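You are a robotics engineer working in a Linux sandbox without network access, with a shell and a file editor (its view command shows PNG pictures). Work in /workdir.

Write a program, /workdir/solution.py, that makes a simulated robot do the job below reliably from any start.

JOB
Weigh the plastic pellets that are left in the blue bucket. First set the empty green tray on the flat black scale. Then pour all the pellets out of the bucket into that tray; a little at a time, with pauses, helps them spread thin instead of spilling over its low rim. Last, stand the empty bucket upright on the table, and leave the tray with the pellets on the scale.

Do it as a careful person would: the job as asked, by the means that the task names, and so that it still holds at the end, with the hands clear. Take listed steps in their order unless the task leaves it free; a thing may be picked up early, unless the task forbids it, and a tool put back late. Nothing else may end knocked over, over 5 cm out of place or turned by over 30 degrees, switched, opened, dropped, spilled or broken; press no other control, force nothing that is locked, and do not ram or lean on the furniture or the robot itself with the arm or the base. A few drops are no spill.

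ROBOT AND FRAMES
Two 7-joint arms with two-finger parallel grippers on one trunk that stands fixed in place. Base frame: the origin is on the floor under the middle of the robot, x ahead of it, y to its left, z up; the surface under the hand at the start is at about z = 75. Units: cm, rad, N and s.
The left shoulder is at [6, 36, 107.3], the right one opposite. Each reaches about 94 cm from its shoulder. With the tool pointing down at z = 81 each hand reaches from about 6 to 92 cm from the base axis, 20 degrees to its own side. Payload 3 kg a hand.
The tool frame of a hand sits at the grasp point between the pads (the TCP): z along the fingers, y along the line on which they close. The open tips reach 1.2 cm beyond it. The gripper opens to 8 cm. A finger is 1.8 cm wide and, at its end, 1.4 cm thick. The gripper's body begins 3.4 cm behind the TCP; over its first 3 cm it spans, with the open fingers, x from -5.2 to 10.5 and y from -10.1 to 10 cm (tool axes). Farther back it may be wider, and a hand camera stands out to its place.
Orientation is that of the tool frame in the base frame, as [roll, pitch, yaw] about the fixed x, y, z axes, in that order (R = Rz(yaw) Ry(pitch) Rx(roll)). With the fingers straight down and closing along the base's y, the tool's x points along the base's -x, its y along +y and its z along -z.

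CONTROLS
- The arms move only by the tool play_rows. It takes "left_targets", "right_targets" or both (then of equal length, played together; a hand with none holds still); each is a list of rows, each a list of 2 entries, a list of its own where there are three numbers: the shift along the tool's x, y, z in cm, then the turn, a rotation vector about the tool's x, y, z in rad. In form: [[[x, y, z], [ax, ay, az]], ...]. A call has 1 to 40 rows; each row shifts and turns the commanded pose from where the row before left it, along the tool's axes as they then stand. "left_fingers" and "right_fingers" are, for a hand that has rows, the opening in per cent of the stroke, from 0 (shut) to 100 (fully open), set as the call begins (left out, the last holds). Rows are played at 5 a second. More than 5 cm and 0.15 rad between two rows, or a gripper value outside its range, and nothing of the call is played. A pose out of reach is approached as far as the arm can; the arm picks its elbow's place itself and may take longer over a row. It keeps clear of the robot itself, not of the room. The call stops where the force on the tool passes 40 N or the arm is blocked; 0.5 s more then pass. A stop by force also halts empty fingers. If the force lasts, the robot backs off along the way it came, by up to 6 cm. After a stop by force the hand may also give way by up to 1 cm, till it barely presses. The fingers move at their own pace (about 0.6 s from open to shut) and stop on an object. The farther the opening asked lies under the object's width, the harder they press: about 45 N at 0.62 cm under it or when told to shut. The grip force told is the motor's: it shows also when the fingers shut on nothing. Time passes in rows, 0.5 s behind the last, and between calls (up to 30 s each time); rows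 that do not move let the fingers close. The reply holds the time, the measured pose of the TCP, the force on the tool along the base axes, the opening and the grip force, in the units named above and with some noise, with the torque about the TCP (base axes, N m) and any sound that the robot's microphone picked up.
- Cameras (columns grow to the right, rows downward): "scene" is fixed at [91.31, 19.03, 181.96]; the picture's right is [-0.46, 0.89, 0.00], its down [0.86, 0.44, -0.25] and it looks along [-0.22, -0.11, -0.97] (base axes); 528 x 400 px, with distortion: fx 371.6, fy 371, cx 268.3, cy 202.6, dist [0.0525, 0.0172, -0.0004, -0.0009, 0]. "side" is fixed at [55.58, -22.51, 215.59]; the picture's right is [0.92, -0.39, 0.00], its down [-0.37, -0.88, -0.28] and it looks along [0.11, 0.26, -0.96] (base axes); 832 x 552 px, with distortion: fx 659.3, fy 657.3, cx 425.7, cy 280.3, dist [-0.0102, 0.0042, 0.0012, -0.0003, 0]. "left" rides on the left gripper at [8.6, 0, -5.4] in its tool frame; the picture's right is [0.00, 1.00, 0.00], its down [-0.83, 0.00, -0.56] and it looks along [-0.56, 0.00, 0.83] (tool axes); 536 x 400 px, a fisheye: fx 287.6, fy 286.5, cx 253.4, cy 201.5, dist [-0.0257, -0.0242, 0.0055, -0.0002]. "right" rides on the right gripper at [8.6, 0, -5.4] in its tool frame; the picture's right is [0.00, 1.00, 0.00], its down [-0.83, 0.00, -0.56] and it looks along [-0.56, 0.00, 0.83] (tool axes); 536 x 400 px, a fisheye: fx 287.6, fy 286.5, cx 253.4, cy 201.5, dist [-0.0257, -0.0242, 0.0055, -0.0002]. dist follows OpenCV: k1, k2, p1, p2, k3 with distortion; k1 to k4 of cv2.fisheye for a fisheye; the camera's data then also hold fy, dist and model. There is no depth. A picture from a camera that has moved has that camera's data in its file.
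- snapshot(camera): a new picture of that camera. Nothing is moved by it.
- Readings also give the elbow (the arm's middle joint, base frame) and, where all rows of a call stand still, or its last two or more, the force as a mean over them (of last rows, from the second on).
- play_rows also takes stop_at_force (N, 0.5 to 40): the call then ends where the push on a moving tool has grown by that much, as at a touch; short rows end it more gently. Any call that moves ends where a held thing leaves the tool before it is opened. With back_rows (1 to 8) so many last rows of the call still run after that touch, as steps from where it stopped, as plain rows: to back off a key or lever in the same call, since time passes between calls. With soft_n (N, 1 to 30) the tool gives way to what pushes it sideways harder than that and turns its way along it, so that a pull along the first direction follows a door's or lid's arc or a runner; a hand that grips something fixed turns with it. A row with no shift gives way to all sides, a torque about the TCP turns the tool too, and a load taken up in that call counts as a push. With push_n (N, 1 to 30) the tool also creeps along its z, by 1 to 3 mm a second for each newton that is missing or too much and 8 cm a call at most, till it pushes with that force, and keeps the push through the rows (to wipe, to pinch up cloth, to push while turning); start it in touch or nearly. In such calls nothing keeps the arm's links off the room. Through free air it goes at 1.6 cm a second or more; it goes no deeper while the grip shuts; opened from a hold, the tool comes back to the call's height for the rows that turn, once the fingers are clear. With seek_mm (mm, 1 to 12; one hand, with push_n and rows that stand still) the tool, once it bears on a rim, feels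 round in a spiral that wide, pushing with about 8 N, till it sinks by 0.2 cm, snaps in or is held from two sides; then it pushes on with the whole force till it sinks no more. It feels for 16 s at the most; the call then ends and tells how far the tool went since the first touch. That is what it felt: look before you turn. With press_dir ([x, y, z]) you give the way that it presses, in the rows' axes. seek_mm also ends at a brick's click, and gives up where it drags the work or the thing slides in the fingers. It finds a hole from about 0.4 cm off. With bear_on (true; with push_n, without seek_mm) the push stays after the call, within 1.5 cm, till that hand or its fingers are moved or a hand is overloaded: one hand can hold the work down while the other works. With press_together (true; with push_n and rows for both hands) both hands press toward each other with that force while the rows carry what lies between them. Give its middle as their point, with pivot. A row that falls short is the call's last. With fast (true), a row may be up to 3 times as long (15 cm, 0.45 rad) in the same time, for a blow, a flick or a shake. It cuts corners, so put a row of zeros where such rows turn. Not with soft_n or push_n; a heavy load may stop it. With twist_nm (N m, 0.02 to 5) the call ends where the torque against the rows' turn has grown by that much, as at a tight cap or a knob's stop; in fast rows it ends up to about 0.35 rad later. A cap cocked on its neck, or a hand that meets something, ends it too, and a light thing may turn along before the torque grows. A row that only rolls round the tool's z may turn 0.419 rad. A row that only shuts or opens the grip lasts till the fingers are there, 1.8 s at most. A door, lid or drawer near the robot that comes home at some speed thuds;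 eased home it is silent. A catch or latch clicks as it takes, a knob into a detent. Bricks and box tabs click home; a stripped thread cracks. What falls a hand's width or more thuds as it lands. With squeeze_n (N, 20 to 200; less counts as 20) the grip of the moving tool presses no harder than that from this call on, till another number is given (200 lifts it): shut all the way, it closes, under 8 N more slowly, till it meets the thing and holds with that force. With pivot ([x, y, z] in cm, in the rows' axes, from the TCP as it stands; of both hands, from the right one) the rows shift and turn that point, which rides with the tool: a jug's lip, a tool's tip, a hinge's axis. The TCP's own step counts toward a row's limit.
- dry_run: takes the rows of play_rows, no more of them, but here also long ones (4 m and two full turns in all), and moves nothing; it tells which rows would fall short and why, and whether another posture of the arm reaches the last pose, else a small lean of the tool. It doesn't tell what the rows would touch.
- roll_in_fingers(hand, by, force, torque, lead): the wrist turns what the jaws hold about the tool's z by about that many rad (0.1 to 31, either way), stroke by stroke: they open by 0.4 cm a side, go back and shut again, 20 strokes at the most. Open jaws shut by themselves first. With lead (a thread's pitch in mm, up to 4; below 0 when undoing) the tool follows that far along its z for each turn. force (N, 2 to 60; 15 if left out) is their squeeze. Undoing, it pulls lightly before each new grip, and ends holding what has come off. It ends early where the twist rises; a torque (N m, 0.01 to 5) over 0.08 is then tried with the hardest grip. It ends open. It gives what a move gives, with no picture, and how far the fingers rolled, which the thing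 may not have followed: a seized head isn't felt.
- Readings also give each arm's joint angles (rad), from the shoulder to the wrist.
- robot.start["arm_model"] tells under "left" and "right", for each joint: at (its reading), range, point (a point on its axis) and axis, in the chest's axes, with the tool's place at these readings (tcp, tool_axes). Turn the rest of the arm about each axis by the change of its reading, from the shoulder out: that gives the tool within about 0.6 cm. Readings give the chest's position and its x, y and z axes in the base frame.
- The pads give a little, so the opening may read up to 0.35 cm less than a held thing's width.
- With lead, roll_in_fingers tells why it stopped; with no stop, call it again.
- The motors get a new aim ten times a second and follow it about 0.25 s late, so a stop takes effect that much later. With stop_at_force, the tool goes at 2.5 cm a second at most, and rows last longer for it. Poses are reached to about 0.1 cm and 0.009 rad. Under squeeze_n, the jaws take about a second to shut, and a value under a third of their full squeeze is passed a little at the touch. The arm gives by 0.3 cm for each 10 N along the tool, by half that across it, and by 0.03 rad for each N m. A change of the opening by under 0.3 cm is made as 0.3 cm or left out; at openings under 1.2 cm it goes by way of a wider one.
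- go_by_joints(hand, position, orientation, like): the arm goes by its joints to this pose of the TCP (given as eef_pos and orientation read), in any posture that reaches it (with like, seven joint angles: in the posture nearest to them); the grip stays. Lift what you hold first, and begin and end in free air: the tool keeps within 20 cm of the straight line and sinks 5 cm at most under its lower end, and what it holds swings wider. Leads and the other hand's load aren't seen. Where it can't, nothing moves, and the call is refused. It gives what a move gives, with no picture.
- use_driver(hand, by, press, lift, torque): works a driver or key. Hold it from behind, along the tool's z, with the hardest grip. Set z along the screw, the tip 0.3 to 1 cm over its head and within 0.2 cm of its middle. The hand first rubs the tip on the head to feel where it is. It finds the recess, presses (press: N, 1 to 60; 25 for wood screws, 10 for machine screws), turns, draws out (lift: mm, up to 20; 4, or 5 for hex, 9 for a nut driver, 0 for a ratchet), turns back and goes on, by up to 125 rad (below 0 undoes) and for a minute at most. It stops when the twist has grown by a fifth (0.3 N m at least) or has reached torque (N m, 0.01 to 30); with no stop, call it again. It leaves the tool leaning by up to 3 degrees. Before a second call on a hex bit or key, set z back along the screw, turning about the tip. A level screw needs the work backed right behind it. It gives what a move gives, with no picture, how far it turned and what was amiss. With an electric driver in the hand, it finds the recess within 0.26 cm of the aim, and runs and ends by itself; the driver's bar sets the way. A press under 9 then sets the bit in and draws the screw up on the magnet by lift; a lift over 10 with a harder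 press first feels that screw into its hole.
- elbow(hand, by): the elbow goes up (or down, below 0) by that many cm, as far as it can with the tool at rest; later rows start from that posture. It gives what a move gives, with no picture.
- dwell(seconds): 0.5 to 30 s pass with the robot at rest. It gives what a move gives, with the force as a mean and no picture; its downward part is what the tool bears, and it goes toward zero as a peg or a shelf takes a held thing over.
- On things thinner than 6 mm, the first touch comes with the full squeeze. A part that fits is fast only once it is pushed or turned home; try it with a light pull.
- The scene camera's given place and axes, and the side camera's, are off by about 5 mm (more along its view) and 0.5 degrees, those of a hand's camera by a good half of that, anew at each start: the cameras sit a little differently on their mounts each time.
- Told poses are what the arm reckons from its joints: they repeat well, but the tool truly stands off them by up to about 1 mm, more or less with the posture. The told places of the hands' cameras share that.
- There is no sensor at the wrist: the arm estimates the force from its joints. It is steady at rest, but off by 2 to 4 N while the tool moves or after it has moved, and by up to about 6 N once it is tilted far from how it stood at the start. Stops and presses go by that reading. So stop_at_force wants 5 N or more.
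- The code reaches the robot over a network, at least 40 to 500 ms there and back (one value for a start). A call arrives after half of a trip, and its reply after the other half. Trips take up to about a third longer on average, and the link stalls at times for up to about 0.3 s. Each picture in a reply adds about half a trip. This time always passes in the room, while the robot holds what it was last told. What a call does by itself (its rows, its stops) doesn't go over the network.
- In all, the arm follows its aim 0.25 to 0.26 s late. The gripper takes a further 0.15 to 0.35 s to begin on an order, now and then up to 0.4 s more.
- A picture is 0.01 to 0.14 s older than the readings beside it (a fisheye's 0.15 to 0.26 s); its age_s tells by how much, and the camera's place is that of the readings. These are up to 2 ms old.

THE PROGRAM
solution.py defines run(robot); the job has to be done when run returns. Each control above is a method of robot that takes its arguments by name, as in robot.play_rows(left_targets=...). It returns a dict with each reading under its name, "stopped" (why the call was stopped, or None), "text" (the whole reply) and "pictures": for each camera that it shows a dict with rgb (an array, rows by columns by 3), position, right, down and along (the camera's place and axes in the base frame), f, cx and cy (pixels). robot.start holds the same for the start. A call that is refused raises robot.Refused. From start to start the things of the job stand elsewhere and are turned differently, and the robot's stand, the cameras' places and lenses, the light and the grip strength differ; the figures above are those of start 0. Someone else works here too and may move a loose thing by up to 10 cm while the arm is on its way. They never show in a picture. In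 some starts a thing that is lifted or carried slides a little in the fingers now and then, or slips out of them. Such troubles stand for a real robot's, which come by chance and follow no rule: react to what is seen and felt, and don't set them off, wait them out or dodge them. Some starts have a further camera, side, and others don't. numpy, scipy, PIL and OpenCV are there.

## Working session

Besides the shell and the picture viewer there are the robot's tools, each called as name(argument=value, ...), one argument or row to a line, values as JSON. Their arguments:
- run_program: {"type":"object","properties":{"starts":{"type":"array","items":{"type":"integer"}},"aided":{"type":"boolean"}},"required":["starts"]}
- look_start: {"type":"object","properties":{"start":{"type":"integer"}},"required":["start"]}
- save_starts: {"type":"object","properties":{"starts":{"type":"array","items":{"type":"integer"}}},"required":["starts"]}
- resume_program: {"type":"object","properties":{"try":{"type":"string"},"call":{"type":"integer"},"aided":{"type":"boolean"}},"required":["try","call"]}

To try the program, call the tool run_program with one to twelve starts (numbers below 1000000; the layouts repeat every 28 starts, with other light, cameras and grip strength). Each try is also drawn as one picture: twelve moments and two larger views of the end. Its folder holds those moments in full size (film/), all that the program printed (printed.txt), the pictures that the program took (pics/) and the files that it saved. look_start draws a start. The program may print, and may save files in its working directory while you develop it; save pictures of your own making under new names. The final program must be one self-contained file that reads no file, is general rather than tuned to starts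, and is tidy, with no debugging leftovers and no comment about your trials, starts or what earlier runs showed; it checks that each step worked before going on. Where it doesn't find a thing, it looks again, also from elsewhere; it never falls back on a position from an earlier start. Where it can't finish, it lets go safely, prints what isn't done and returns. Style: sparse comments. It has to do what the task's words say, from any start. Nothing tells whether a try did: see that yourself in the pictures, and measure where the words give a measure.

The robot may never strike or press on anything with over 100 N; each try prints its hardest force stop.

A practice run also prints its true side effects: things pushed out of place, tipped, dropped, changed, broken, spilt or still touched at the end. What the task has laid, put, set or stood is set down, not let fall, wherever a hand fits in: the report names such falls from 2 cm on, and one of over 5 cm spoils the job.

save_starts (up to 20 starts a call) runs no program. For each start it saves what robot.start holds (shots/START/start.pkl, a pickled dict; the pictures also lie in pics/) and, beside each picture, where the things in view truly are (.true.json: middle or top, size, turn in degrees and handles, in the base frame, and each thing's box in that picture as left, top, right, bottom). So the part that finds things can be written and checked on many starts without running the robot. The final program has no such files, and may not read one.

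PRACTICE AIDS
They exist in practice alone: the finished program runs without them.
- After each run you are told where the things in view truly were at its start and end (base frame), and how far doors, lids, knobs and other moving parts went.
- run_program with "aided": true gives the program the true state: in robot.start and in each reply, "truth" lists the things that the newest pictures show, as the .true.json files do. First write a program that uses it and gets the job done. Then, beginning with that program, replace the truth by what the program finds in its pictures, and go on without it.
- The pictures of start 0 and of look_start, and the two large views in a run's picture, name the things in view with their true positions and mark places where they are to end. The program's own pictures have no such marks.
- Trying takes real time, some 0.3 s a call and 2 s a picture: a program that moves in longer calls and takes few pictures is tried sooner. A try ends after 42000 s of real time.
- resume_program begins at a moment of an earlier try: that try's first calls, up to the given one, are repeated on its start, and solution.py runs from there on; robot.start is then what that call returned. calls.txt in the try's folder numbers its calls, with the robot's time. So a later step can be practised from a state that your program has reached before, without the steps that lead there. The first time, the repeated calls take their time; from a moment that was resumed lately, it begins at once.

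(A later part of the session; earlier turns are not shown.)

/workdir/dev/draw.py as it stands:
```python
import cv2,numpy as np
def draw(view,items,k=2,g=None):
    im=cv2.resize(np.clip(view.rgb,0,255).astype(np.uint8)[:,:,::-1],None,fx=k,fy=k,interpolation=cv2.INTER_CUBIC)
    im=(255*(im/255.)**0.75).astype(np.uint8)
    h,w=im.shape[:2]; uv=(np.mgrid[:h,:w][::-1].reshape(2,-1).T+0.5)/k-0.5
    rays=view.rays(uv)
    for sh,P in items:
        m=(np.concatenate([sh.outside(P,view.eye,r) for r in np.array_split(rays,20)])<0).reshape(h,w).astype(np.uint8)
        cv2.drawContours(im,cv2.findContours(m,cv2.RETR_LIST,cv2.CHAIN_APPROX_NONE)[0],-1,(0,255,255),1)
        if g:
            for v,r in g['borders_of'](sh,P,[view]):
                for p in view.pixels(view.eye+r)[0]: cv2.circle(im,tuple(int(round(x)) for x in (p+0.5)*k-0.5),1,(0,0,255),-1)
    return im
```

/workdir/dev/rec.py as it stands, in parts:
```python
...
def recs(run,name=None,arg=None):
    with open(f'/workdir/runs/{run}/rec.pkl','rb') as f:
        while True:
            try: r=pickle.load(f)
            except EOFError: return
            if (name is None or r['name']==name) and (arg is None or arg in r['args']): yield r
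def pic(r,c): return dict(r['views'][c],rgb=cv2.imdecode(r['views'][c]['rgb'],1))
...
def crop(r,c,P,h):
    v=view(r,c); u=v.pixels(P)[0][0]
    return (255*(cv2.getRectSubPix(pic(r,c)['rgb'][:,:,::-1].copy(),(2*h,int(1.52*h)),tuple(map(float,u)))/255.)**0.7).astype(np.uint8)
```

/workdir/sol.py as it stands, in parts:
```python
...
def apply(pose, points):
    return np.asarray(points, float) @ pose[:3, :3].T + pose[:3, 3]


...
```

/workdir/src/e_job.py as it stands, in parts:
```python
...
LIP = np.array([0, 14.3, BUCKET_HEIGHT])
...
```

```bash
cd /workdir && cat src/e_job.py | head -420
```

```text
# ---------------------------------------------------------------- plans

TRAY_ON_SCALE = shift(-1.8, 0, SCALE_HEIGHT)  # leaves the display and the tare button free
TRAY_TOP = TABLE + SCALE_HEIGHT + TRAY_HEIGHT
WALL_LEAN = turn(x=7 * DEG) @ DOWN
BAIL_GRIP = turn(z=-28 * DEG) @ shift(0, -12.95, 23.2) @ WALL_LEAN  # pinches the bail to the wall, so that it can't swing
LIP = np.array([0, 14.3, BUCKET_HEIGHT])
LEVEL_TILT, FLOW_TILTS, LAST_TILT = 86 * DEG, np.arange(100, 118.1, 1.5) * DEG, 137 * DEG
LIFT = 3.0
OPEN = 75
EMPTY = 0.08  # fingers that shut farther than this hold nothing
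CAMERA = shift(8.7, 0, -5.4) @ turn(y=-0.596) @ turn(z=np.pi / 2)


def plan_tray(rig, tray, scale, bucket):
    """The way to a wall of the tray, the grip on it, and where the tray is to stand."""
    here = rig.aim["right"]
    for offsets, leans, quarters in (((0,), (0,), (0, 2)), ((0, -2.5, 2.5), (0, -8, 11, 20), range(4))):
        plans, paths, costs = [], [], []
        for wall, offset, flip, lean in itertools.product(range(4), offsets, (0, 1), leans):
            grip = (turn(z=wall * np.pi / 2) @ shift(offset, -(6.85, 8.8)[wall % 2], 2.0 + 0.03 * abs(lean))
                    @ turn(z=flip * np.pi) @ DOWN @ turn(y=lean * DEG))
            over = shift(z=9) @ tray @ grip
            ways = [swing(here, over, long_way) for long_way in (False, True)]
            for quarter in quarters:
                goal = scale @ TRAY_ON_SCALE @ turn(z=quarter * np.pi / 2)
                rest = [tray @ grip, *swing(tray @ grip, goal @ grip, count=8), shift(z=9) @ goal @ grip]
                for long_way, way in enumerate(ways):
                    plans.append((way, grip, goal))
                    paths.append(way + rest)
                    costs.append(0.02 * (apart(here, over)[1] + apart(tray, goal)[1] + wall % 2 + long_way)
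                                 + 0.004 * abs(offset) + 0.002 * abs(lean) + 0.15 * (quarter % 2))
        margin = rig.rate("right", paths, bucket)[0]
        best = np.argmax(np.minimum(margin, 0.45) - costs - (margin < 0))
        if margin[best] > 0.3:
            break
    if margin[best] < -0.04:
        raise Trouble("the tray can't be brought onto the scale")
    return plans[best]


def pouring_pose(tray, yaw, tilt, gap=1.5):
    """The bucket tilted with its lip over the tray, short of the middle by what the pellets fly."""
    ahead = np.interp(tilt / DEG, [86, 100, 120, 135], [3, -4, -4, -1.5])
    return shift(*tray[:2, 3], TRAY_TOP + gap) @ turn(z=yaw) @ shift(y=ahead) @ turn(x=-tilt) @ shift(*-LIP)


def carrying_poses(stand, tray, yaw, pull):
    """The bucket's way from its stand to lying level over the tray, bent toward the robot by pull."""
    end = pouring_pose(tray, yaw, LEVEL_TILT)
    poses = []
    for share in np.linspace(0, 1, 13):
        lip = (1 - share) * apply(stand, LIP) + share * apply(end, LIP) + pull * np.sin(np.pi * share) * np.array([-0.9, 0.4, 0])
        pose = shift(*lip) @ turn(z=yaw_of(stand) * (1 - share) + yaw * share) @ turn(x=-LEVEL_TILT * share) @ shift(*-LIP)
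        poses.append(shift(z=TRAY_TOP + 2.5 + 1.5 * share - apply(pose, BUCKET.corners)[:, 2].min()) @ pose)
    return poses


def stands_near(bucket, scale):
    """Places for the bucket: where it is, and farther onto the table where the scale leaves room."""
    x, y = bucket[:2, 3]
    places = [(x, y)] + [(x + step, y + side) for step in (4, 9, 14) for side in (0, 5 * np.sign(35 - y)) if x + step < 66]
    return [shift(*place, TABLE) for i, place in enumerate(places)
            if i == 0 or scale_gap(scale, [*place, TABLE]) > FOOT_RADIUS + 6]


def plan_pour(rig, bucket, tray, scale):
    """The way to the bail, the bucket's stand, the heading and bend of the pour, and the room it takes."""
    here, over = rig.aim["left"], bucket @ BAIL_GRIP @ shift(z=-9.5)
    ways = [swing(here, over, long_way) for long_way in (False, True)]
    plans, paths, buckets, costs = [], [], [], []
    for stand, yaw, pull in itertools.product(stands_near(bucket, scale), np.arange(-22.5, 61, 7.5) * DEG, (0, 8, 16)):
        poses = [bucket, *swing(bucket, shift(z=LIFT) @ stand), *carrying_poses(stand, tray, yaw, pull)]
        poses += [pouring_pose(tray, yaw, tilt) for tilt in (*FLOW_TILTS[::4], 128 * DEG, LAST_TILT)]
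        sags = [6 * DEG * np.clip(np.arccos(np.clip(pose[2, 2], -1, 1)) / LAST_TILT, 0, 1) ** 2 for pose in poses]
        held = [pose @ BAIL_GRIP @ turn(x=sag) for pose, sag in zip(poses, sags)]
        for way, long_way in itertools.product(ways, (False, True)[:1 + (abs(yaw_of(bucket)) > 2)]):
            first = swing(bucket, shift(z=LIFT) @ stand, long_way)
            plans.append((way, stand, long_way, yaw, pull))
            paths.append(way + held[:1] + [pose @ BAIL_GRIP for pose in first] + held[11:])
            buckets.append([bucket] * 11 + first + poses[11:])
            costs.append(0.01 * apart(bucket, stand)[0] + 0.003 * pull + 0.1 * abs(yaw))
    margin, centres, radii = rig.rate("left", paths, buckets, Arm.LINKS)
    late = rig.arms["left"].follow(rig.joints("left"), paths)[0][:, 21:]
    late = rig.arms["left"].slack(late.reshape(-1, 7)).reshape(len(paths), -1).min(1)
    best = np.argmax(np.minimum(margin, 0.25) + np.minimum(late, 0.6) - costs - 9 * (margin < 0.03))
    if margin[best] < 0.03:
        return None
    return plans[best], (np.array(buckets[best]), centres[best], radii)


def plan_turn(rig, bucket, scale):
    """The way to some place on the rim, the grip there, and a stand from which the bail is in reach."""
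    here = rig.aim["left"]
    grips = [BAIL_GRIP] + [turn(z=angle * DEG) @ shift(0, -13, BAIL_HEIGHT) @ WALL_LEAN for angle in (120, 150, 210, 240)]
    plans, paths, buckets, costs = [], [], [], []
    for (rank, grip), flip, long_way in itertools.product(enumerate(grips), (0, 1), (False, True)):
        grip = grip @ turn(z=flip * np.pi)
        way = swing(here, bucket @ grip @ shift(z=-9.5), long_way)
        for stand, share in itertools.product(stands_near(bucket, scale), (0, 0.3, 0.6)):
            stand = stand @ turn(z=share * yaw_of(bucket))
            poses = [bucket, *swing(bucket, stand)]
            plans.append((way, grip, stand))
            paths.append(way + [pose @ grip for pose in poses] + [stand @ grip @ shift(z=-9.5)])
            buckets.append([bucket] * 10 + poses + [stand])
            costs.append(0.1 * (rank > 0) + 0.1 * abs(yaw_of(stand)) + 0.004 * abs(stand[0, 3] - 58))
    margin = rig.rate("left", paths, buckets, Arm.LINKS)[0]
    best = np.argmax(np.minimum(margin, 0.3) - costs - (margin < 0))
    if margin[best] < 0 or near(bucket, plans[best][2], 3, 0.3):
        raise Trouble("the bucket can't be brought over the tray")
    return plans[best]


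def watching_poses(tray, yaw, room):
    """Poses from which the right hand sees the pour from the side, clear of the room that it takes."""
    buckets, centres, radii = room
    body = np.array([(0, 0, -2), (0, 7, -6), (0, -7, -6), (7, 0, -6), (0, 0, -14), (0, 0, -24), (9, 0, -21)])
    target = pouring_pose(tray, yaw, FLOW_TILTS[0]) @ [0, 0, 20, 1]
    rated = []
    for distance, side, z in itertools.product((30, 36, 42, 48), (0, 15, 30, 45, 60), (92, 97, 104, 112, 120)):
        camera = (shift(*target[:2], z) @ turn(z=yaw + side * DEG) @ shift(x=-distance) @ turn(z=-side * DEG / 3)
                  @ turn(y=np.pi / 2 + np.arctan2(z - 90, distance)) @ turn(z=np.pi / 2))
        pose = camera @ inv(CAMERA)
        points = apply(pose, body)
        gap = min(bucket_gap(buckets, points, 6).min(), (norm(centres[..., None, :] - points, axis=-1) - radii[:, None]).min() - 9)
        if gap > 3 and points[:, 0].min() > 12:
            rated.append((abs(distance - 42) + 0.2 * side + abs(97 - z) / 3 - 2 * min(gap, 7), pose))
    return [pose for _, pose in sorted(rated, key=lambda item: item[0])] + [shift(35, -48, 112) @ turn(z=0.8) @ DOWN]


# ---------------------------------------------------------------- the job

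class Job:
    def __init__(self, robot):
        self.rig = Rig(robot)
        self.poses = {}
        self.grip = None
        self.poured = False
        self.done = dict.fromkeys(["tray on the scale", "all pellets in the tray", "bucket upright on the table"], False)

    def update(self, shape, views):
        """Follows a thing from where it was, or else finds it anew; tells whether it was seen."""
        known = self.poses.get(shape)
        pose, seen = (None, 0) if known is None else locate(shape, views, known, any_yaw=False)
        if seen < 0.5 or not near(pose, known, 2.5, 0.2):
            guess = search(shape, views, known)
            pose, seen = (None, 0) if guess is None else locate(shape, views, guess)
            if seen < 0.6:
                return False
        if shape is TRAY:
            z = TABLE + SCALE_HEIGHT * (scale_gap(self.poses[SCALE], pose[:3, 3]) == 0)
            if abs(z - pose[2, 3]) > 0.1:
                pose = locate(TRAY, views, at_height(pose, z), any_yaw=False)[0]
        self.poses[shape] = display_ahead(pose, views) if shape is SCALE else pose
        return True

    def survey(self):
        """Finds all three things, moving the hands to other viewpoints where one is hidden."""
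        rig, missing = self.rig, [SCALE, TRAY, BUCKET]
        for count, place in enumerate((None, (45, 42), (62, 18), (40, 18), (66, 40))):
            if place:
                for hand, side in (("right", -1), ("left", 1)):
                    rig.travel(hand, [shift(place[0], side * place[1], 120) @ DOWN], fingers=100)
            if count == 3:
                self.poses.pop(missing[0], None)
            views = rig.look("left", "right", *rig.fixed)
            if missing[0] is SCALE and SCALE in self.poses and not scale_gone(self.poses[SCALE], views):
                missing.pop(0)
            while missing and self.update(missing[0], views):
                missing.pop(0)
            if not missing:
                return
        raise Trouble(f"the {missing[0].name} was not found")

    def view_from_above(self, shape):
        x, y = self.poses[shape][:2, 3]
        if shape is BUCKET:
            hand = "left"
            places = [(12, 0, 127.5, 0), (12, 0, 124, 0.1), (18, 0, 123, 0.25), (24, 0, 122, 0.35)]
        else:
            hand, side = "right", np.interp(y, [-25, 0], [0, 6])
            places = [(12, side, 106, 0), (12, side + 6, 108, 0), (20, side, 106, 0.2), (26, side + 6, 106, 0.35), (12, side, 120, 0)]
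        goals = [shift(x - back, y - side, z) @ DOWN @ turn(y=-lean) @ shift(*-CAMERA[:3, 3]) for back, side, z, lean in places]
        if not any(near(self.rig.aim[hand], goal, 2.5, 0.05) for goal in goals):
            self.rig.travel(hand, goals, self.poses[BUCKET], fingers=100)
        return self.rig.look(hand)

    def inspect(self, shape):
        """Measures a thing with a hand's camera from close above."""
        for _ in range(3):
            before, views = self.poses[shape], self.view_from_above(shape)
            if not self.update(shape, views):
                self.survey()
            elif near(before, self.poses[shape], 4, np.inf):
                if shape is BUCKET:
                    self.poses[shape] = locate(shape, views, self.poses[shape])[0]
                return self.poses[shape]
        raise Trouble(f"the {shape.name} could not be measured")

    def confirm(self, hand, shape):
        """The pose of a thing that the hand hovers over, if it has stayed in place."""
        known = self.poses[shape]
        borders = borders_of(shape, known, self.rig.look(hand))
        if borders:
            pose, _, met = fit(shape, known, borders, (1, 1, 0, 0, 0, 0.02 if shape is BUCKET else 0.1), widths=(15, 5, 1.5))
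            if coverage(shape, pose, borders, met) > 0.3 and near(pose, known, 2, 0.15):
                return pose
        raise Trouble(f"the {shape.name} is no longer where it was")

    def still_there(self, hand, shape):
        known = self.poses[shape]
        own, *others = self.rig.look(hand, "left" if hand == "right" else "right", "scene")
        pose, seen = locate(shape, others, known, any_yaw=False)
        return mismatch(shape, known, own) < 0.015 and (seen < 0.6 or near(pose, known, 2.5, np.inf))

    def take(self, hand, shape, way, grip):
        """Grips a thing by its wall, looking again on the way down."""
        rig, back = self.rig, inv(self.poses[shape] @ grip) @ way[-1]
        if not rig.move(hand, way, fingers=OPEN):
            raise Trouble(f"the hand did not get to the {shape.name}")
        pose = self.poses[shape] = self.confirm(hand, shape)
        if not rig.move(hand, [between(pose @ grip @ back, pose @ grip, 0.3), pose @ grip], step=1, stop_at_force=7):
            raise Trouble(f"the fingers met something at the {shape.name}")
        if not self.still_there(hand, shape):
            raise Trouble(f"the {shape.name} is no longer where it was")
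        if not EMPTY < rig.fingers(hand, 0) < 3.2:
            raise Trouble(f"the fingers did not get the {shape.name}'s wall")
        self.grip = grip

    def held(self, hand):
        return self.rig.pose(hand) @ inv(self.grip)

    def carry(self, hand, shape, poses, **pace):
        arrived = self.rig.move(hand, [pose @ self.grip for pose in poses], **pace)
        if self.rig.width(hand) < EMPTY:
            pose = self.held(hand)
            self.poses[shape] = shift(*pose[:2, 3], TABLE) @ turn(z=yaw_of(pose))
            raise Trouble(f"the {shape.name} slipped out of the fingers")
        if not arrived:
            raise Trouble(f"the {shape.name} was stopped on its way")

    def see_grip(self, hand, shape):
        """Measures how the held thing sits in the fingers now; tells whether it was seen."""
        views = self.rig.look("left", "right", "scene")
        pose = self.held(hand)
        borders = borders_of(shape, pose, views[shape is BUCKET:])
        if not borders:
            return False
        pose, _, met = fit(shape, pose, borders, (0.25, 0.1, 0.4, 0.1, 0.04, 0.01), self.grip[:3, 3], (10, 3, 1.2))
        if coverage(shape, pose, borders, met) < 0.3:
            return False
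        self.grip = inv(pose) @ self.rig.pose(hand)
        return True

    def set_down(self, hand, shape, goal, opening):
        rig = self.rig
        rig.move(hand, [shift(z=-0.25) @ goal @ self.grip], step=0.3, spin=0.02, stop_at_force=8)
        self.poses[shape] = goal
        rig.fingers(hand, opening)
        rig.move(hand, [shift(z=9.5) @ rig.aim[hand]], step=2.5)

    def place_tray(self):
        rig = self.rig
        x, y = self.poses[BUCKET][:2, 3]
        rig.travel("left", [shift(min(x, self.poses[SCALE][0, 3], 70) - 4, max(y - 7, self.poses[SCALE][1, 3] + 24), 121) @ DOWN],
                   self.poses[BUCKET], fingers=100)
        if scale_gap(self.poses[SCALE], self.poses[TRAY][:3, 3]) > 5:
            self.inspect(SCALE)
        way, grip, goal = plan_tray(rig, self.inspect(TRAY), self.poses[SCALE], self.poses[BUCKET])
        self.take("right", TRAY, way, grip)
        stand, z = self.poses[TRAY], goal[2, 3] + 1.8
        try:
            for place in (stand, goal):
                self.carry("right", TRAY, swing(at_height(stand, z), at_height(place, z)), step=2, spin=0.1)
                if not self.see_grip("right", TRAY):
                    raise Trouble("the tray is not seen in the hand")
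                if scale_gone(self.poses[SCALE], rig.look("left", "right", "scene")):
                    raise Trouble("the scale has been moved")
            stand = goal
        finally:
            if rig.width("right") > EMPTY:
                self.carry("right", TRAY, swing(self.held("right"), at_height(stand, z - 0.6)), step=2, spin=0.1)
                self.set_down("right", TRAY, stand, 30)

    def tray_in_place(self):
        if scale_gap(self.poses[SCALE], self.poses[TRAY][:3, 3]) > 0:
            return False
        tray = self.inspect(TRAY)
        if scale_gone(self.poses[SCALE], self.rig.look("right")):
            raise Trouble("the scale has been moved")
        tray = inv(self.poses[SCALE] @ TRAY_ON_SCALE) @ tray
        return norm(tray[:3, 3]) < 1.6 and abs(wrap(4 * yaw_of(tray))) < 4 * 10 * DEG

    def move_bucket(self, poses, **pace):
        """Carries the bucket on, then looks how it hangs in the fingers."""
        self.carry("left", BUCKET, poses, **pace)
        if not self.see_grip("left", BUCKET):
            raise Trouble("the bucket is not seen in the hand")

    def lift_bucket(self, stand, long_way=False):
        lifted = shift(z=LIFT) @ self.poses[BUCKET]
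        self.move_bucket([lifted], step=0.7)
        self.carry("left", BUCKET, swing(lifted, shift(z=LIFT) @ stand, long_way), step=1.5, spin=0.08)

    def stand_bucket(self):
        """Stands the held bucket under where it hangs and lets it go."""
        if self.rig.width("left") > EMPTY:
            self.see_grip("left", BUCKET)
            pose = self.held("left")
            self.set_down("left", BUCKET, shift(*pose[:2, 3], TABLE) @ turn(z=yaw_of(pose)), 90)

    def turn_bucket(self):
        self.rig.travel("right", [shift(45, -25, 108) @ turn(z=angle) @ DOWN for angle in (1.2, 0.6, 0)], self.poses[BUCKET])
        way, grip, stand = plan_turn(self.rig, self.poses[BUCKET], self.poses[SCALE])
        self.take("left", BUCKET, way, grip)
        try:
            self.lift_bucket(stand)
        finally:
            self.stand_bucket()

    def pour(self):
        rig = self.rig
        for _ in range(3):
            plan = plan_pour(rig, self.inspect(BUCKET), self.poses[TRAY], self.poses[SCALE])
            if plan:
                break
            self.turn_bucket()
        else:
            raise Trouble("the bail is out of reach")
        (way, stand, long_way, yaw, pull), room = plan
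        tray = self.poses[TRAY]
        over = carrying_poses(stand, tray, yaw, pull)
        rig.travel("right", watching_poses(tray, yaw, room), self.poses[BUCKET], fingers=100)
        self.take("left", BUCKET, way, BAIL_GRIP)
        try:
            self.lift_bucket(stand, long_way)
        except Trouble:
            self.stand_bucket()
            raise
        try:
            for part in (over[:5], over[5:9], over[9:]):
                self.watch_tray(tray)
                self.move_bucket(part, step=1.8, spin=0.05)
            self.tip_out(tray, yaw)
        finally:
            if rig.width("left") > EMPTY:
                self.bring_back(stand, over, tray, yaw)

    def watch_tray(self, tray):
        if self.update(TRAY, self.rig.look("right", "scene")) and not near(self.poses[TRAY], tray, 2, np.inf):
            raise Trouble("the tray has been moved")
        self.poses[TRAY] = tray

    def tip_out(self, tray, yaw):
        """Tilts the bucket a little at a time, with pauses, and shakes the last pellets off the ledge in its rim."""
        for tilt, gap in ((93 * DEG, 3), (98 * DEG, 2)):
            self.watch_tray(tray)
            self.move_bucket([pouring_pose(tray, yaw, tilt, gap)], step=0.8, spin=0.02)
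        for tilt in FLOW_TILTS:
            self.move_bucket([pouring_pose(tray, yaw, tilt)], step=0.4, spin=0.008)
        for tilt in (127 * DEG, LAST_TILT):
            self.move_bucket([pouring_pose(tray, yaw, tilt, 2)], step=1, spin=0.025)
        pose = pouring_pose(tray, yaw, LAST_TILT, 2)
        self.carry("left", BUCKET, [pose], step=1, spin=0.025)
        for reach in (1.1, 1.6):
            strokes = [shift(*apply(turn(z=yaw), [0, reach * side, 0])) @ pose @ self.grip for side in (1, -1) * 4 + (0, 0)]
            if not self.rig.play("left", strokes):
                raise Trouble("the bucket was stopped over the tray")
        self.poured = True

    def bring_back(self, stand, over, tray, yaw):
        """Takes the bucket back the way it came, in stages, as it settles anew in the fingers."""
        self.see_grip("left", BUCKET)
        tilt = np.arccos(np.clip(self.held("left")[2, 2], -1, 1))
        poses = [pouring_pose(tray, yaw, less, 3) for less in np.arange(tilt - 4 * DEG, LEVEL_TILT, -8 * DEG)]
        poses += [pose for pose in over[::-1] if pose[2, 2] >= np.cos(tilt) - 1e-6]
        for part in np.array_split(poses, 1 + len(poses) // 5):
            self.carry("left", BUCKET, part, step=2.2, spin=0.07)
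            self.see_grip("left", BUCKET)
        self.carry("left", BUCKET, [over[0], shift(z=LIFT) @ stand], step=1.5, spin=0.05)
        self.stand_bucket()

    def bucket_empty(self):
        """Looks into the bucket once it has been poured from."""
        return self.poured and not pellets_in_bucket(self.inspect(BUCKET), *self.rig.look("left"))

    def let_go(self):
        """Opens both hands and lifts them clear."""
        rig = self.rig
        for hand, opening, clear in (("right", 50, TRAY_TOP + 8), ("left", 100, TABLE + BUCKET_HEIGHT + 7)):
            if rig.width(hand) < 3.5:
                rig.fingers(hand, opening)
            if rig.aim[hand][2, 3] < clear - 1:
                rig.move(hand, [at_height(rig.aim[hand], clear)], step=2)

    def attempt(self):
        tray, pellets, bucket = self.done
        self.survey()
        self.done[tray] = self.tray_in_place()
        if not self.done[tray]:
            self.place_tray()
            if not self.tray_in_place():
                raise Trouble("the tray does not stand well on the scale")
        self.done[tray] = True
        for _ in range(3):
            if self.bucket_empty():
                break
            self.pour()
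        empty = self.bucket_empty()
        self.done[bucket] = True
        if not self.tray_in_place():
            raise Trouble("the tray no longer stands well on the scale")
        self.done[pellets] = empty and pellets_in_tray(self.poses[TRAY], self.rig.look("right")) > 0.05


def run(robot):
    job = Job(robot)
    for _ in range(4):
        try:
```

```bash
cd /workdir && tail -n 16 src/e_job.py; cat dev/wrap.py; cat dev/p1.py; cat dev/rec.py; cat gr.sh; ls runs; ls runs/012_start3
```

```text
        if not self.tray_in_place():
            raise Trouble("the tray no longer stands well on the scale")
        self.done[pellets] = empty and pellets_in_tray(self.poses[TRAY], self.rig.look("right")) > 0.05


def run(robot):
    job = Job(robot)
    for _ in range(4):
        try:
            job.attempt()
            break
        except (Trouble, robot.Refused) as trouble:
            print("Starting over:", trouble)
            job.let_go()
    undone = [step for step, done in job.done.items() if not done]
    print("Not done: " + "; ".join(undone) if undone else "Done.")


# ---- development wrapper
import pickle as _pickle
import time as _time
_run = run
_T = {}
_NAMES = {"tray": ("finished parts tray", 0, 2.0), "scale": ("pellet scale", -90, 0.9), "bucket": ("bucket", 0, 13.22)}
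_print = print


def _note(*a):
    with open("notes.txt", "a") as f:
        _print(*a, file=f)


def print(*a):
    _print(*a)
    _note("##", *a)


class _Proxy:
    def __init__(self, robot):
        self._r, self.start, self.Refused, self.n, self.t = robot, robot.start, robot.Refused, 0, 0
        self._see(robot.start)

    def _see(self, rep):
        for t in rep.get("truth") or []:
            _T[t["name"]] = t

    def __getattr__(self, name):
        def call(**kw):
            rep = getattr(self._r, name)(**kw)
            self.n += 1
            self.t = rep.get("time", self.t)
            self._see(rep)
            with open("log.txt", "a") as f:
                h = "left" if "left_targets" in kw else "right" if "right_targets" in kw else None
                _print(self.n, name, {k: (len(v) if k.endswith("targets") else v) for k, v in kw.items()}, self.t,
                       *([rep[h + k] for k in ("_eef_pos", "_wrist_force", "_torque", "_gripper_width", "_grip_force", "_joint angles")] if h else []), file=f)
            if name not in ("snapshot", "dry_run"):
                for l in rep["text"].split("\n"):
                    if not l.startswith(("time", "left_", "right_", "chest", "left joints allow", "right joints allow", "stops so far")):
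                        (_note if "as was asked" in l else print)(f"  !![{self.n}] {l[:110]}")
            return rep
        return call


def _cmp(shape, pose):
    name, dy, h = _NAMES[shape.name]
    c = apply(pose, [0, 0, h])
    s = f"{shape.name} {np.round(c, 1)} yaw {yaw_of(pose) / DEG:.0f} tilt {np.arccos(np.clip(pose[2, 2], -1, 1)) / DEG:.1f}"
    if name in _T:
        t = _T[name]
        k = 2 if shape is TRAY else 1
        s += f" ERR {np.round(c - t['centre'], 1)} {wrap(k * (yaw_of(pose) - (t['yaw'] + dy) * DEG)) / k / DEG:.0f} tilt {t['tilt']}"
    return s


def run(robot):
    P = _Proxy(robot)
    G = globals()

    def hook(owner, name, show):
        old = owner[name] if isinstance(owner, dict) else getattr(owner, name)

        def new(*a, **k):
            t0 = _time.process_time()
            before = (a[0].grip, dict(a[0].poses)) if owner is Job else None
            try:
                r = old(*a, **k)
            finally:
                if name in ("see_grip", "confirm", "still_there", "bucket_empty", "tray_in_place"):
                    j = a[0]
                    with open("rec.pkl", "ab") as f:
                        _pickle.dump(dict(n=P.n, name=name, args=[getattr(x, "name", x) for x in a[1:]], grip=before[0], truth=dict(_T),
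                                          poses={s.name: p for s, p in before[1].items()}, after={s.name: p for s, p in j.poses.items()},
                                          hands={h: j.rig.pose(h) for h in j.rig.arms}, width={h: j.rig.width(h) for h in j.rig.arms},
                                          views={c: v.raw for c, v in j.rig.views.items()}), f)
            dt = _time.process_time() - t0
            s = show(r, *a, **k)
            if s:
                _note(f"[{P.n} {P.t:.0f}s] {name}: {s}" + (f" cpu {dt:.0f}" if dt > 2.5 else ""))
            return r
        owner.__setitem__(name, new) if isinstance(owner, dict) else setattr(owner, name, new)

    def raw(r, v, p):
        v.raw = dict(p, rgb=cv2.imencode(".png", np.asarray(p["rgb"], np.uint8))[1])

    def bail(j, hand, sh):
        t = _T.get("bucket handle")
        return f" bail {np.round(apply(inv(j.rig.pose(hand)), t['centre']), 1)}" if t and sh is BUCKET else ""

    cov = [0]
    hook(View, "__init__", raw)
    hook(G, "coverage", lambda r, *a: cov.__setitem__(0, round(r, 2)))
    hook(Job, "update", lambda r, j, sh, *a, **k: (_cmp(sh, j.poses[sh]) if r else sh.name + " unseen") + f" cov {cov[0]}")
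    hook(Job, "confirm", lambda r, j, hand, sh, *a: _cmp(sh, r) + f" cov {cov[0]}")
    hook(Job, "take", lambda r, j, hand, sh, *a: _cmp(sh, j.poses[sh]) + f" w {j.rig.width(hand)} g {j.rig.reading[hand + '_grip_force']}" + bail(j, hand, sh))
    hook(Job, "see_grip", lambda r, j, hand, sh, *a: _cmp(sh, j.held(hand)) + f" cov {cov[0]} w {j.rig.width(hand)} grip {np.round(j.grip[:3, 3], 1)}" + (f" {np.round(rotvec(BAIL_GRIP, j.grip) / DEG)}" if sh is BUCKET else "") + bail(j, hand, sh))
    hook(Job, "still_there", lambda r, *a: "")
    hook(Job, "bucket_empty", lambda r, *a: "")
    hook(Job, "tray_in_place", lambda r, *a: "")
    hook(G, "plan_tray", lambda r, *a: f"{np.round(r[1][:3, 3], 1)} {np.round(r[1][:3, 0], 2)} goal yaw {yaw_of(r[2]) / DEG:.0f}")
    hook(G, "plan_pour", lambda r, *a: str(r and (np.round(r[0][1][:2, 3], 1), r[0][2], round(r[0][3] / DEG), r[0][4])))
    hook(G, "plan_turn", lambda r, *a: f"{np.round(r[1][:3, 3], 1)} to {np.round(r[2][:2, 3], 1)} {yaw_of(r[2]) / DEG:.0f}")
    hook(G, "pellets_in_bucket", lambda r, *a: str(r))
    hook(G, "pellets_in_tray", lambda r, *a: f"{r:.2f}")
    _run(P)
import sys,time; sys.path.insert(0,'dev'); sys.path.insert(0,'.')
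from common import *
from sol import *
np.set_printoptions(precision=1,suppress=True,linewidth=200)
class Fake:
    class Refused(Exception): pass
    def __init__(s,d):
        s.start=d; s.r=dict(d); s.arms={h:Arm(d,h) for h in('left','right')}
    def play_rows(s,**k):
        h='left' if 'left_targets' in k else 'right'; q=np.array([s.r[h+'_joint angles']])
        T=shift(*s.r[h+'_eef_pos']); T[:3,:3]=Rotation.from_euler('xyz',s.r[h+'_orientation']).as_matrix()
        assert len(k[h+'_targets'])<=40
        for d,w in k[h+'_targets']:
            assert norm(d)<5 and norm(w)<0.15,(d,w)
            T=T@shift(*d)@turn(*w); q,_=s.arms[h].solve(q,T[None])
        R,p,_=s.arms[h].forward(q); s.r=dict(s.r); s.r[h+'_joint angles']=q[0]; s.r[h+'_eef_pos']=p[0,7]; s.r[h+'_orientation']=Rotation.from_matrix(R[0]).as_euler('xyz'); return s.r
    def go_by_joints(s,**k): raise Trouble('joints')
def test(s,jit=None):
    d,T=start(s); tray,scale,B=truth(T,globals()); t0=time.time()
    if jit: tray,scale,B=jit(tray,scale,B)
    j=Job(Fake(d)); rig=j.rig; rig.look=lambda *a:None; j.poses={TRAY:tray,SCALE:scale,BUCKET:B}; o=[s,scale[:2,3],B[:2,3],round(yaw_of(B)/DEG)]
    try:
        j.view_from_above(BUCKET); j.view_from_above(TRAY)
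        way,grip,goal=plan_tray(rig,tray,scale,B); o+=['|',grip[:3,3],round(np.arccos(-grip[2,2])/DEG),round(yaw_of(goal)/DEG)]
        assert rig.move('right',way+[tray@grip]+[p@grip for p in swing(tray,goal)]+[shift(z=9.5)@goal@grip]),'tray'
        j.poses[TRAY]=goal; j.view_from_above(TRAY)
        for _ in range(3):
            plan=plan_pour(rig,B,goal,scale)
            if plan: break
            way,g,st=plan_turn(rig,B,scale); o+=['TURN',g[:3,3],st[:2,3],round(yaw_of(st)/DEG)]
            assert rig.move('left',way+[p@g for p in [B]+swing(B,st)]+[shift(z=9.5)@st@g]),'turn'; B=j.poses[BUCKET]=st; j.view_from_above(BUCKET)
        (way,stand,lw,yaw,pull),room=plan; o+=['|',stand[:2,3]-B[:2,3],round(yaw/DEG),pull]
        W=watching_poses(goal,yaw,room); rig.travel('right',W,B); o+=['watch',len(W),rig.aim['right'][:3,3],rig.aim['right'][:3,2],rig.joints('right')]
        j.view_from_above(TRAY)
    except (Trouble,AssertionError,TypeError) as e: o+=['FAIL',repr(e)]
    print(*o,round(time.time()-t0),flush=True)
if __name__=='__main__':
    for s in range(int(sys.argv[1]),28,2): test(s)
import sys,pickle,cv2,numpy as np
sys.path.insert(0,'/workdir'); sys.path.insert(0,'/workdir/dev')
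from sol import *
from mont import mont
from draw import draw
np.set_printoptions(precision=1,suppress=True,linewidth=200)
SH={s.name:s for s in (TRAY,SCALE,BUCKET)}
def recs(run,name=None,arg=None):
    with open(f'/workdir/runs/{run}/rec.pkl','rb') as f:
        while True:
            try: r=pickle.load(f)
            except EOFError: return
            if (name is None or r['name']==name) and (arg is None or arg in r['args']): yield r
def pic(r,c): return dict(r['views'][c],rgb=cv2.imdecode(r['views'][c]['rgb'],1))
def view(r,c): return View(pic(r,c))
def crop(r,c,P,h):
    v=view(r,c); u=v.pixels(P)[0][0]
    return (255*(cv2.getRectSubPix(pic(r,c)['rgb'][:,:,::-1].copy(),(2*h,int(1.52*h)),tuple(map(float,u)))/255.)**0.7).astype(np.uint8)
#!/bin/bash
# compact grip history
grep -E "take: bucket|see_grip: bucket|^##" $1/notes.txt | sed -E 's/see_grip: bucket \[[^]]*\] yaw -?[0-9]+ tilt [0-9.]+ ERR//; s/take: bucket.*tilt [0-9]+ w/TAKE w/; s/ cov [0-9.]+//; s/  +/ /g; s/^\[[0-9]+ /[/'
003_start0
004_start5
005_start0
006_start0
007_start0
008_start0
009_start0
010_start1
010_start13
010_start22
010_start23
010_start24
010_start7
011_start13
011_start2
011_start22
011_start3
011_start4
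011_start5
011_start6
011_start8
012_start3
012_start6
calls.txt
film
film.png
log.txt
notes.txt
pics
printed.txt
rec.pkl
solution.py
```

```bash
cd /workdir && ./gr.sh runs/012_start3 | head -120; cat runs/012_start3/printed.txt | tail -30
```

```text
[73s] TAKE w 0.56 g 23.2 bail [-6.6 1.6 -1.4]
[77s] [-0. -0. -0.] -2 tilt 1 w 0.56 grip [ -6.1 -11.4 23.2] [-0. 1. 0.] bail [-6.6 1.6 -1.3]
[90s] [ 0.1 -0. -0. ] -0 tilt 27 w 0.56 grip [ -6. -11.4 24.5] [ 1. -1. 0.] bail [-6.6 1.7 -0.9]
[96s] [-0.2 -0.8 -0. ] -1 tilt 57 w 0.56 grip [ -6.1 -11.5 24.6] [-2. -3. 0.] bail [-6.6 1.6 -0.8]
[102s] [ 0.2 -0.2 -0.1] 0 tilt 82 w 0.56 grip [ -6.3 -11.5 24.6] [ 2. -4. -0.] bail [-6.7 1.6 -0.7]
[108s] [ 0.4 -0.1 -0.3] 1 tilt 90 w 0.64 grip [ -6.3 -11.5 24.8] [ 6. -5. -1.] bail [-6.7 1.6 -0.7]
[113s] [ 0.2 -0.1 0. ] 1 tilt 97 w 0.72 grip [ -6.3 -11.5 24.4] [ 7. -6. -1.] bail [-6.8 1.7 -1.7]
[118s] [0.1 0. 0.1] 1 tilt 100 w 0.72 grip [ -6.2 -11.4 24.3] [ 7. -6. -1.] bail [-6.8 1.6 -1.6]
[123s] [0.1 0.1 0. ] 1 tilt 101 w 0.72 grip [ -6.1 -11.4 24.3] [ 7. -6. -1.] bail [-6.7 1.6 -1.6]
[128s] [ 0. -0.2 0.1] 1 tilt 103 w 0.72 grip [ -6.1 -11.4 24.6] [ 7. -6. -1.] bail [-6.8 1.6 -1.6]
[132s] [ 0.1 -0. 0.1] 1 tilt 104 w 0.72 grip [ -6.1 -11.4 24.4] [ 7. -6. -1.] bail [-6.8 1.7 -1.6]
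[136s] [0. 0. 0.2] 1 tilt 106 w 0.72 grip [ -6.1 -11.4 24.4] [ 7. -6. -1.] bail [-6.7 1.7 -1.6]
[141s] [-0. 0. 0.1] 1 tilt 108 w 0.72 grip [ -6.2 -11.4 24.3] [ 7. -6. -1.] bail [-6.8 1.7 -1.6]
[145s] [ 0. -0. 0.1] 1 tilt 109 w 0.74 grip [ -6.1 -11.4 24.3] [ 7. -6. -1.] bail [-6.8 1.6 -1.6]
[150s] [-0.1 -0.2 0.1] 1 tilt 111 w 0.72 grip [ -6. -11.4 24.5] [ 7. -6. -1.] bail [-6.8 1.6 -1.5]
[154s] [-0. -0.2 0.2] 1 tilt 112 w 0.72 grip [ -6. -11.4 24.6] [ 7. -6. -1.] bail [-6.7 1.7 -1.6]
[158s] [-0.1 -0.2 0.2] 1 tilt 113 w 0.72 grip [ -6. -11.4 24.6] [ 7. -6. -1.] bail [-6.8 1.6 -1.6]
[162s] [-0.1 -0.2 0.3] 1 tilt 115 w 0.72 grip [ -6. -11.3 24.6] [ 7. -6. -1.] bail [-6.8 1.7 -1.6]
[167s] [-0.1 -0.2 0.3] 1 tilt 116 w 0.74 grip [ -5.9 -11.3 24.6] [ 7. -6. -1.] bail [-6.9 1.6 -1.6]
[172s] [-0.1 -0.2 0.2] 1 tilt 118 w 0.74 grip [ -5.9 -11.3 24.5] [ 7. -6. -1.] bail [-6.7 1.7 -1.6]
[176s] [-0.2 -0.1 0.4] 1 tilt 127 w 0.74 grip [ -5.9 -11.4 24.4] [ 6. -7. -1.] bail [-6.8 1.7 -1.6]
[181s] [-0.2 -0. 0.4] 1 tilt 136 w 0.76 grip [ -6. -11.4 24.5] [ 7. -7. -1.] bail [-6.8 1.6 -1.6]
[191s] [-0.3 -0. 0.3] 1 tilt 136 w 0.76 grip [ -6. -11.4 24.5] [ 7. -7. -1.] bail [-6.8 1.6 -1.6]
[196s] [0. 0. 0.1] 0 tilt 99 w 0.76 grip [ -6.1 -11.4 24.4] [ 8. -8. -1.] bail [-6.9 1.6 -1.3]
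[202s] [ 0.6 0.6 -0.6] 2 tilt 71 w 0.56 grip [ -6.1 -11.4 25. ] [ 5. -9. -1.] bail [-6.7 1.5 -0. ]
[208s] [ 0.2 -0.2 -0.3] -1 tilt 33 w 0.56 grip [ -6.1 -11.4 24.9] [ 1. -10. -0.] bail [-6.7 1.8 0.1]
[213s] [-0. -0.1 -0.2] -2 tilt 4 w 0.6 grip [ -6. -11.4 24.6] [ -2. -11. -0.] bail [-6.6 1.8 0.4]
[218s] [-0.1 -0.2 -0.3] -2 tilt 2 w 0.62 grip [ -6. -11.4 24.5] [ -4. -10. 0.] bail [-6.6 1.8 0.4]
[249s] TAKE w 0.52 g 23.1 bail [-6.4 1.2 -1.4]
[252s] [-0.5 -0.1 0.3] 3 tilt 3 w 0.56 grip [ -6.3 -11.5 24.1] [-4. 0. -0.] bail [-6.3 1.4 -0.9]
[262s] [-0. 0.1 -0.1] 3 tilt 26 w 0.54 grip [ -6.3 -11.4 25. ] [-0. 1. -0.] bail [-6.3 1.3 -0.9]
[268s] [-0.3 -0.5 -0.1] 1 tilt 56 w 0.52 grip [ -6.4 -11.5 24.9] [-2. -1. -0.] bail [-6.3 1.3 -0.9]
[274s] [ 0.1 -0.4 -0. ] 0 tilt 84 w 0.52 grip [ -6.6 -11.5 25. ] [ 0. -2. -1.] bail [-6.3 1.4 -0.9]
[279s] [ 0.4 0. -0.3] 1 tilt 92 w 0.54 grip [ -6.7 -11.4 25.2] [ 3. -2. -1.] bail [-6.4 1.4 -0.9]
[284s] [ 0.2 -0. 0. ] 0 tilt 98 w 0.56 grip [ -6.6 -11.4 24.8] [ 2. -2. -1.] bail [-6.2 1.8 -2.7]
[288s] [0.1 0.1 0.1] 0 tilt 99 w 0.56 grip [ -6.5 -11.4 24.7] [ 2. -2. -1.] bail [-6.3 1.8 -2.7]
[293s] [0. 0. 0.1] 0 tilt 101 w 0.56 grip [ -6.5 -11.4 24.7] [ 2. -2. -1.] bail [-6.3 1.7 -2.8]
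[298s] [0. 0. 0.1] 0 tilt 102 w 0.58 grip [ -6.4 -11.3 24.7] [ 3. -2. -1.] bail [-6.2 1.8 -2.7]
[302s] [0.1 0. 0.1] -0 tilt 104 w 0.6 grip [ -6.4 -11.3 24.7] [ 3. -2. -1.] bail [-6.2 1.8 -2.7]
[307s] [0. 0. 0.2] 0 tilt 105 w 0.6 grip [ -6.4 -11.3 24.7] [ 3. -2. -1.] bail [-6.3 1.8 -2.7]
[311s] [-0. 0.1 0.2] -1 tilt 107 w 0.6 grip [ -6.4 -11.3 24.7] [ 4. -3. -1.] bail [-6.3 1.7 -2.8]
[316s] [-0. 0.1 0.2] 0 tilt 108 w 0.62 grip [ -6.4 -11.3 24.7] [ 4. -3. -1.] bail [-6.3 1.7 -2.8]
[320s] [0. 0. 0.2] -1 tilt 110 w 0.64 grip [ -6.4 -11.3 24.7] [ 5. -3. -1.] bail [-6.3 1.6 -2.9]
[325s] [-0. -0.1 0.2] -0 tilt 111 w 0.68 grip [ -6.3 -11.3 24.9] [ 6. -3. -1.] bail [-6.3 1.7 -2.8]
[330s] [-0. -0.1 0.3] 0 tilt 113 w 0.7 grip [ -6.3 -11.3 25. ] [ 7. -3. -1.] bail [-6.3 1.6 -2.9]
[335s] [-0. -0.2 0.3] 0 tilt 114 w 0.72 grip [ -6.3 -11.3 24.9] [ 7. -3. -1.] bail [-6.3 1.5 -2.9]
[339s] [-0.1 -0.1 0.2] -0 tilt 115 w 0.74 grip [ -6.2 -11.3 24.9] [ 8. -3. -1.] bail [-6.3 1.5 -2.9]
[344s] [-0.1 -0.1 0.3] 0 tilt 117 w 0.76 grip [ -6.2 -11.3 24.9] [ 9. -3. -1.] bail [-6.3 1.5 -2.9]
[349s] [-0.2 -0. 0.4] -0 tilt 125 w 0.82 grip [ -6.2 -11.3 24.8] [ 9. -3. -1.] bail [-6.3 1.4 -3. ]
[354s] [-0.2 0. 0.4] -1 tilt 134 w 0.88 grip [ -6.2 -11.3 24.8] [12. -4. -1.] bail [-6.3 1.2 -3.1]
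[364s] [-0.3 -0.1 0.4] -1 tilt 135 w 0.9 grip [ -6.2 -11.4 24.8] [13. -4. -1.] bail [-6.3 1.1 -3.1]
[369s] [-0.2 0. 0. ] -0 tilt 99 w 0.7 grip [ -6.4 -11.3 24.5] [ 10. -11. -2.] bail [-6.4 1. -2.1]
[375s] [-0.3 0.1 -0. ] 2 tilt 70 w 0.44 grip [ -6.7 -11.2 24.4] [ 2. -13. -1.] bail [-6.5 1.2 -1.5]
[381s] [ 0. 0.1 -0.2] 5 tilt 29 w 0.4 grip [ -6.7 -11.2 24.7] [ 0. -17. -2.] bail [-6. 0.8 0.5]
[386s] [-0.2 0.1 -0.2] 7 tilt 4 w 0.42 grip [ -6.7 -11.2 24.6] [ -2. -21. -2.] bail [-5.9 0.7 0.9]
[391s] [-0.1 0. -0.1] 6 tilt 1 w 0.44 grip [ -6.7 -11.2 24.5] [ -3. -21. -2.] bail [-5.8 0.7 0.9]
## Done.
Done.
```

```bash
cd /workdir && cat mont.py && cat > /tmp/a.py <<'E'
import sys; sys.path.insert(0,'/workdir/dev')
from rec import *
ims=[]
for run in ('012_start3','012_start6'):
    R=list(recs(run,'see_grip','bucket'))
    t=[r['truth']['bucket']['tilt'] for r in R]
    i=[k for k in range(len(t)) if t[k]>124][:3]
    for k in i:
        r=R[k]; P=r['hands']['left']@inv(r['grip'])
        ims.append(cv2.resize(crop(r,'right',apply(P,LIP),80),None,fx=3,fy=3))
    for k in i:
        r=R[k]; P=r['hands']['left']@inv(r['grip'])
        ims.append(cv2.resize(pic(r,'left')['rgb'][:,:,::-1],(480,363)))
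cv2.imwrite('/workdir/v/a.png',np.vstack([np.hstack(ims[i:i+3]) for i in range(0,12,3)]))
E
python3 /tmp/a.py; grep -n "play_rows" runs/012_start3/log.txt | awk '$0 ~ /left_targets.: 10/' | cut -c1-250 | tail -12
```

```text
import sys,cv2,numpy as np
def mont(files,out,cols=4,w=500,labels=None):
    ims=[]
    for i,f in enumerate(files):
        im=cv2.imread(f) if isinstance(f,str) else f
        h=int(w*0.76)
        s=min(w/im.shape[1],h/im.shape[0])
        im=cv2.resize(im,None,fx=s,fy=s,interpolation=cv2.INTER_AREA if s<1 else cv2.INTER_CUBIC)
        c=np.zeros((h,w,3),np.uint8); c[:im.shape[0],:im.shape[1]]=im[:h,:w]
        cv2.putText(c,labels[i] if labels else (f[-30:] if isinstance(f,str) else str(i)),(3,14),0,0.45,(0,255,255),1)
        ims.append(c)
    while len(ims)%cols: ims.append(np.zeros_like(ims[0]))
    cv2.imwrite(out,np.vstack([np.hstack(ims[i:i+cols]) for i in range(0,len(ims),cols)]))
if __name__=='__main__':
    mont(sys.argv[4:],sys.argv[1],int(sys.argv[2]),int(sys.argv[3]))
79:79 play_rows {'left_targets': 10} 111.8 [62.08, -7.92, 108.56] [-1.5, 2.8, -8.0] [0.25, 0.29, 0.02] 0.72 22.7 [0.113, 0.445, 0.375, 1.911, 1.976, 1.197, -1.388]
84:84 play_rows {'left_targets': 10} 117.0 [62.22, -8.33, 108.02] [-3.1, 3.1, -7.0] [0.15, 0.29, 0.19] 0.72 22.7 [0.15, 0.476, 0.337, 1.902, 2.023, 1.258, -1.419]
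160:160 play_rows {'left_targets': 10} 186.8 [62.52, 9.03, 101.61] [-3.8, 2.9, -8.0] [0.45, 0.36, -0.01] 0.76 22.8 [-0.161, 0.84, 0.346, 1.946, 1.991, 2.065, -1.573]
161:161 play_rows {'left_targets': 10} 189.5 [62.5, 9.01, 101.6] [-2.6, 3.2, -10.6] [0.28, 0.27, -0.05] 0.76 22.9 [-0.152, 0.838, 0.339, 1.946, 1.997, 2.07, -1.569]
233:233 play_rows {'left_targets': 10} 278.1 [61.8, -7.4, 109.53] [-3.8, 3.0, -5.9] [0.23, 0.21, 0.45] 0.54 23.0 [0.049, 0.377, 0.464, 1.911, 1.812, 1.016, -1.265]
313:313 play_rows {'left_targets': 10} 353.0 [62.25, 9.28, 101.32] [-5.0, 3.1, -7.3] [0.5, 0.68, 0.19] 0.88 23.3 [-0.251, 0.911, 0.442, 1.883, 1.855, 2.042, -1.58]
319:319 play_rows {'left_targets': 10} 359.8 [62.2, 9.27, 101.37] [-4.3, 1.6, -8.8] [0.35, 0.66, 0.12] 0.92 23.0 [-0.26, 0.941, 0.459, 1.862, 1.843, 2.061, -1.587]
320:320 play_rows {'left_targets': 10} 362.6 [62.27, 9.35, 101.36] [-4.9, 2.3, -8.7] [0.23, 0.76, 0.2] 0.9 23.2 [-0.257, 0.939, 0.454, 1.861, 1.847, 2.065, -1.587]
340:340 play_rows {'left_targets': 10} 384.8 [49.98, 8.68, 108.0] [0.8, -0.2, -3.1] [-0.36, 0.25, 0.26] 0.42 23.0 [0.01, -0.267, 0.56, 2.393, 0.007, 0.682, 0.087]
```

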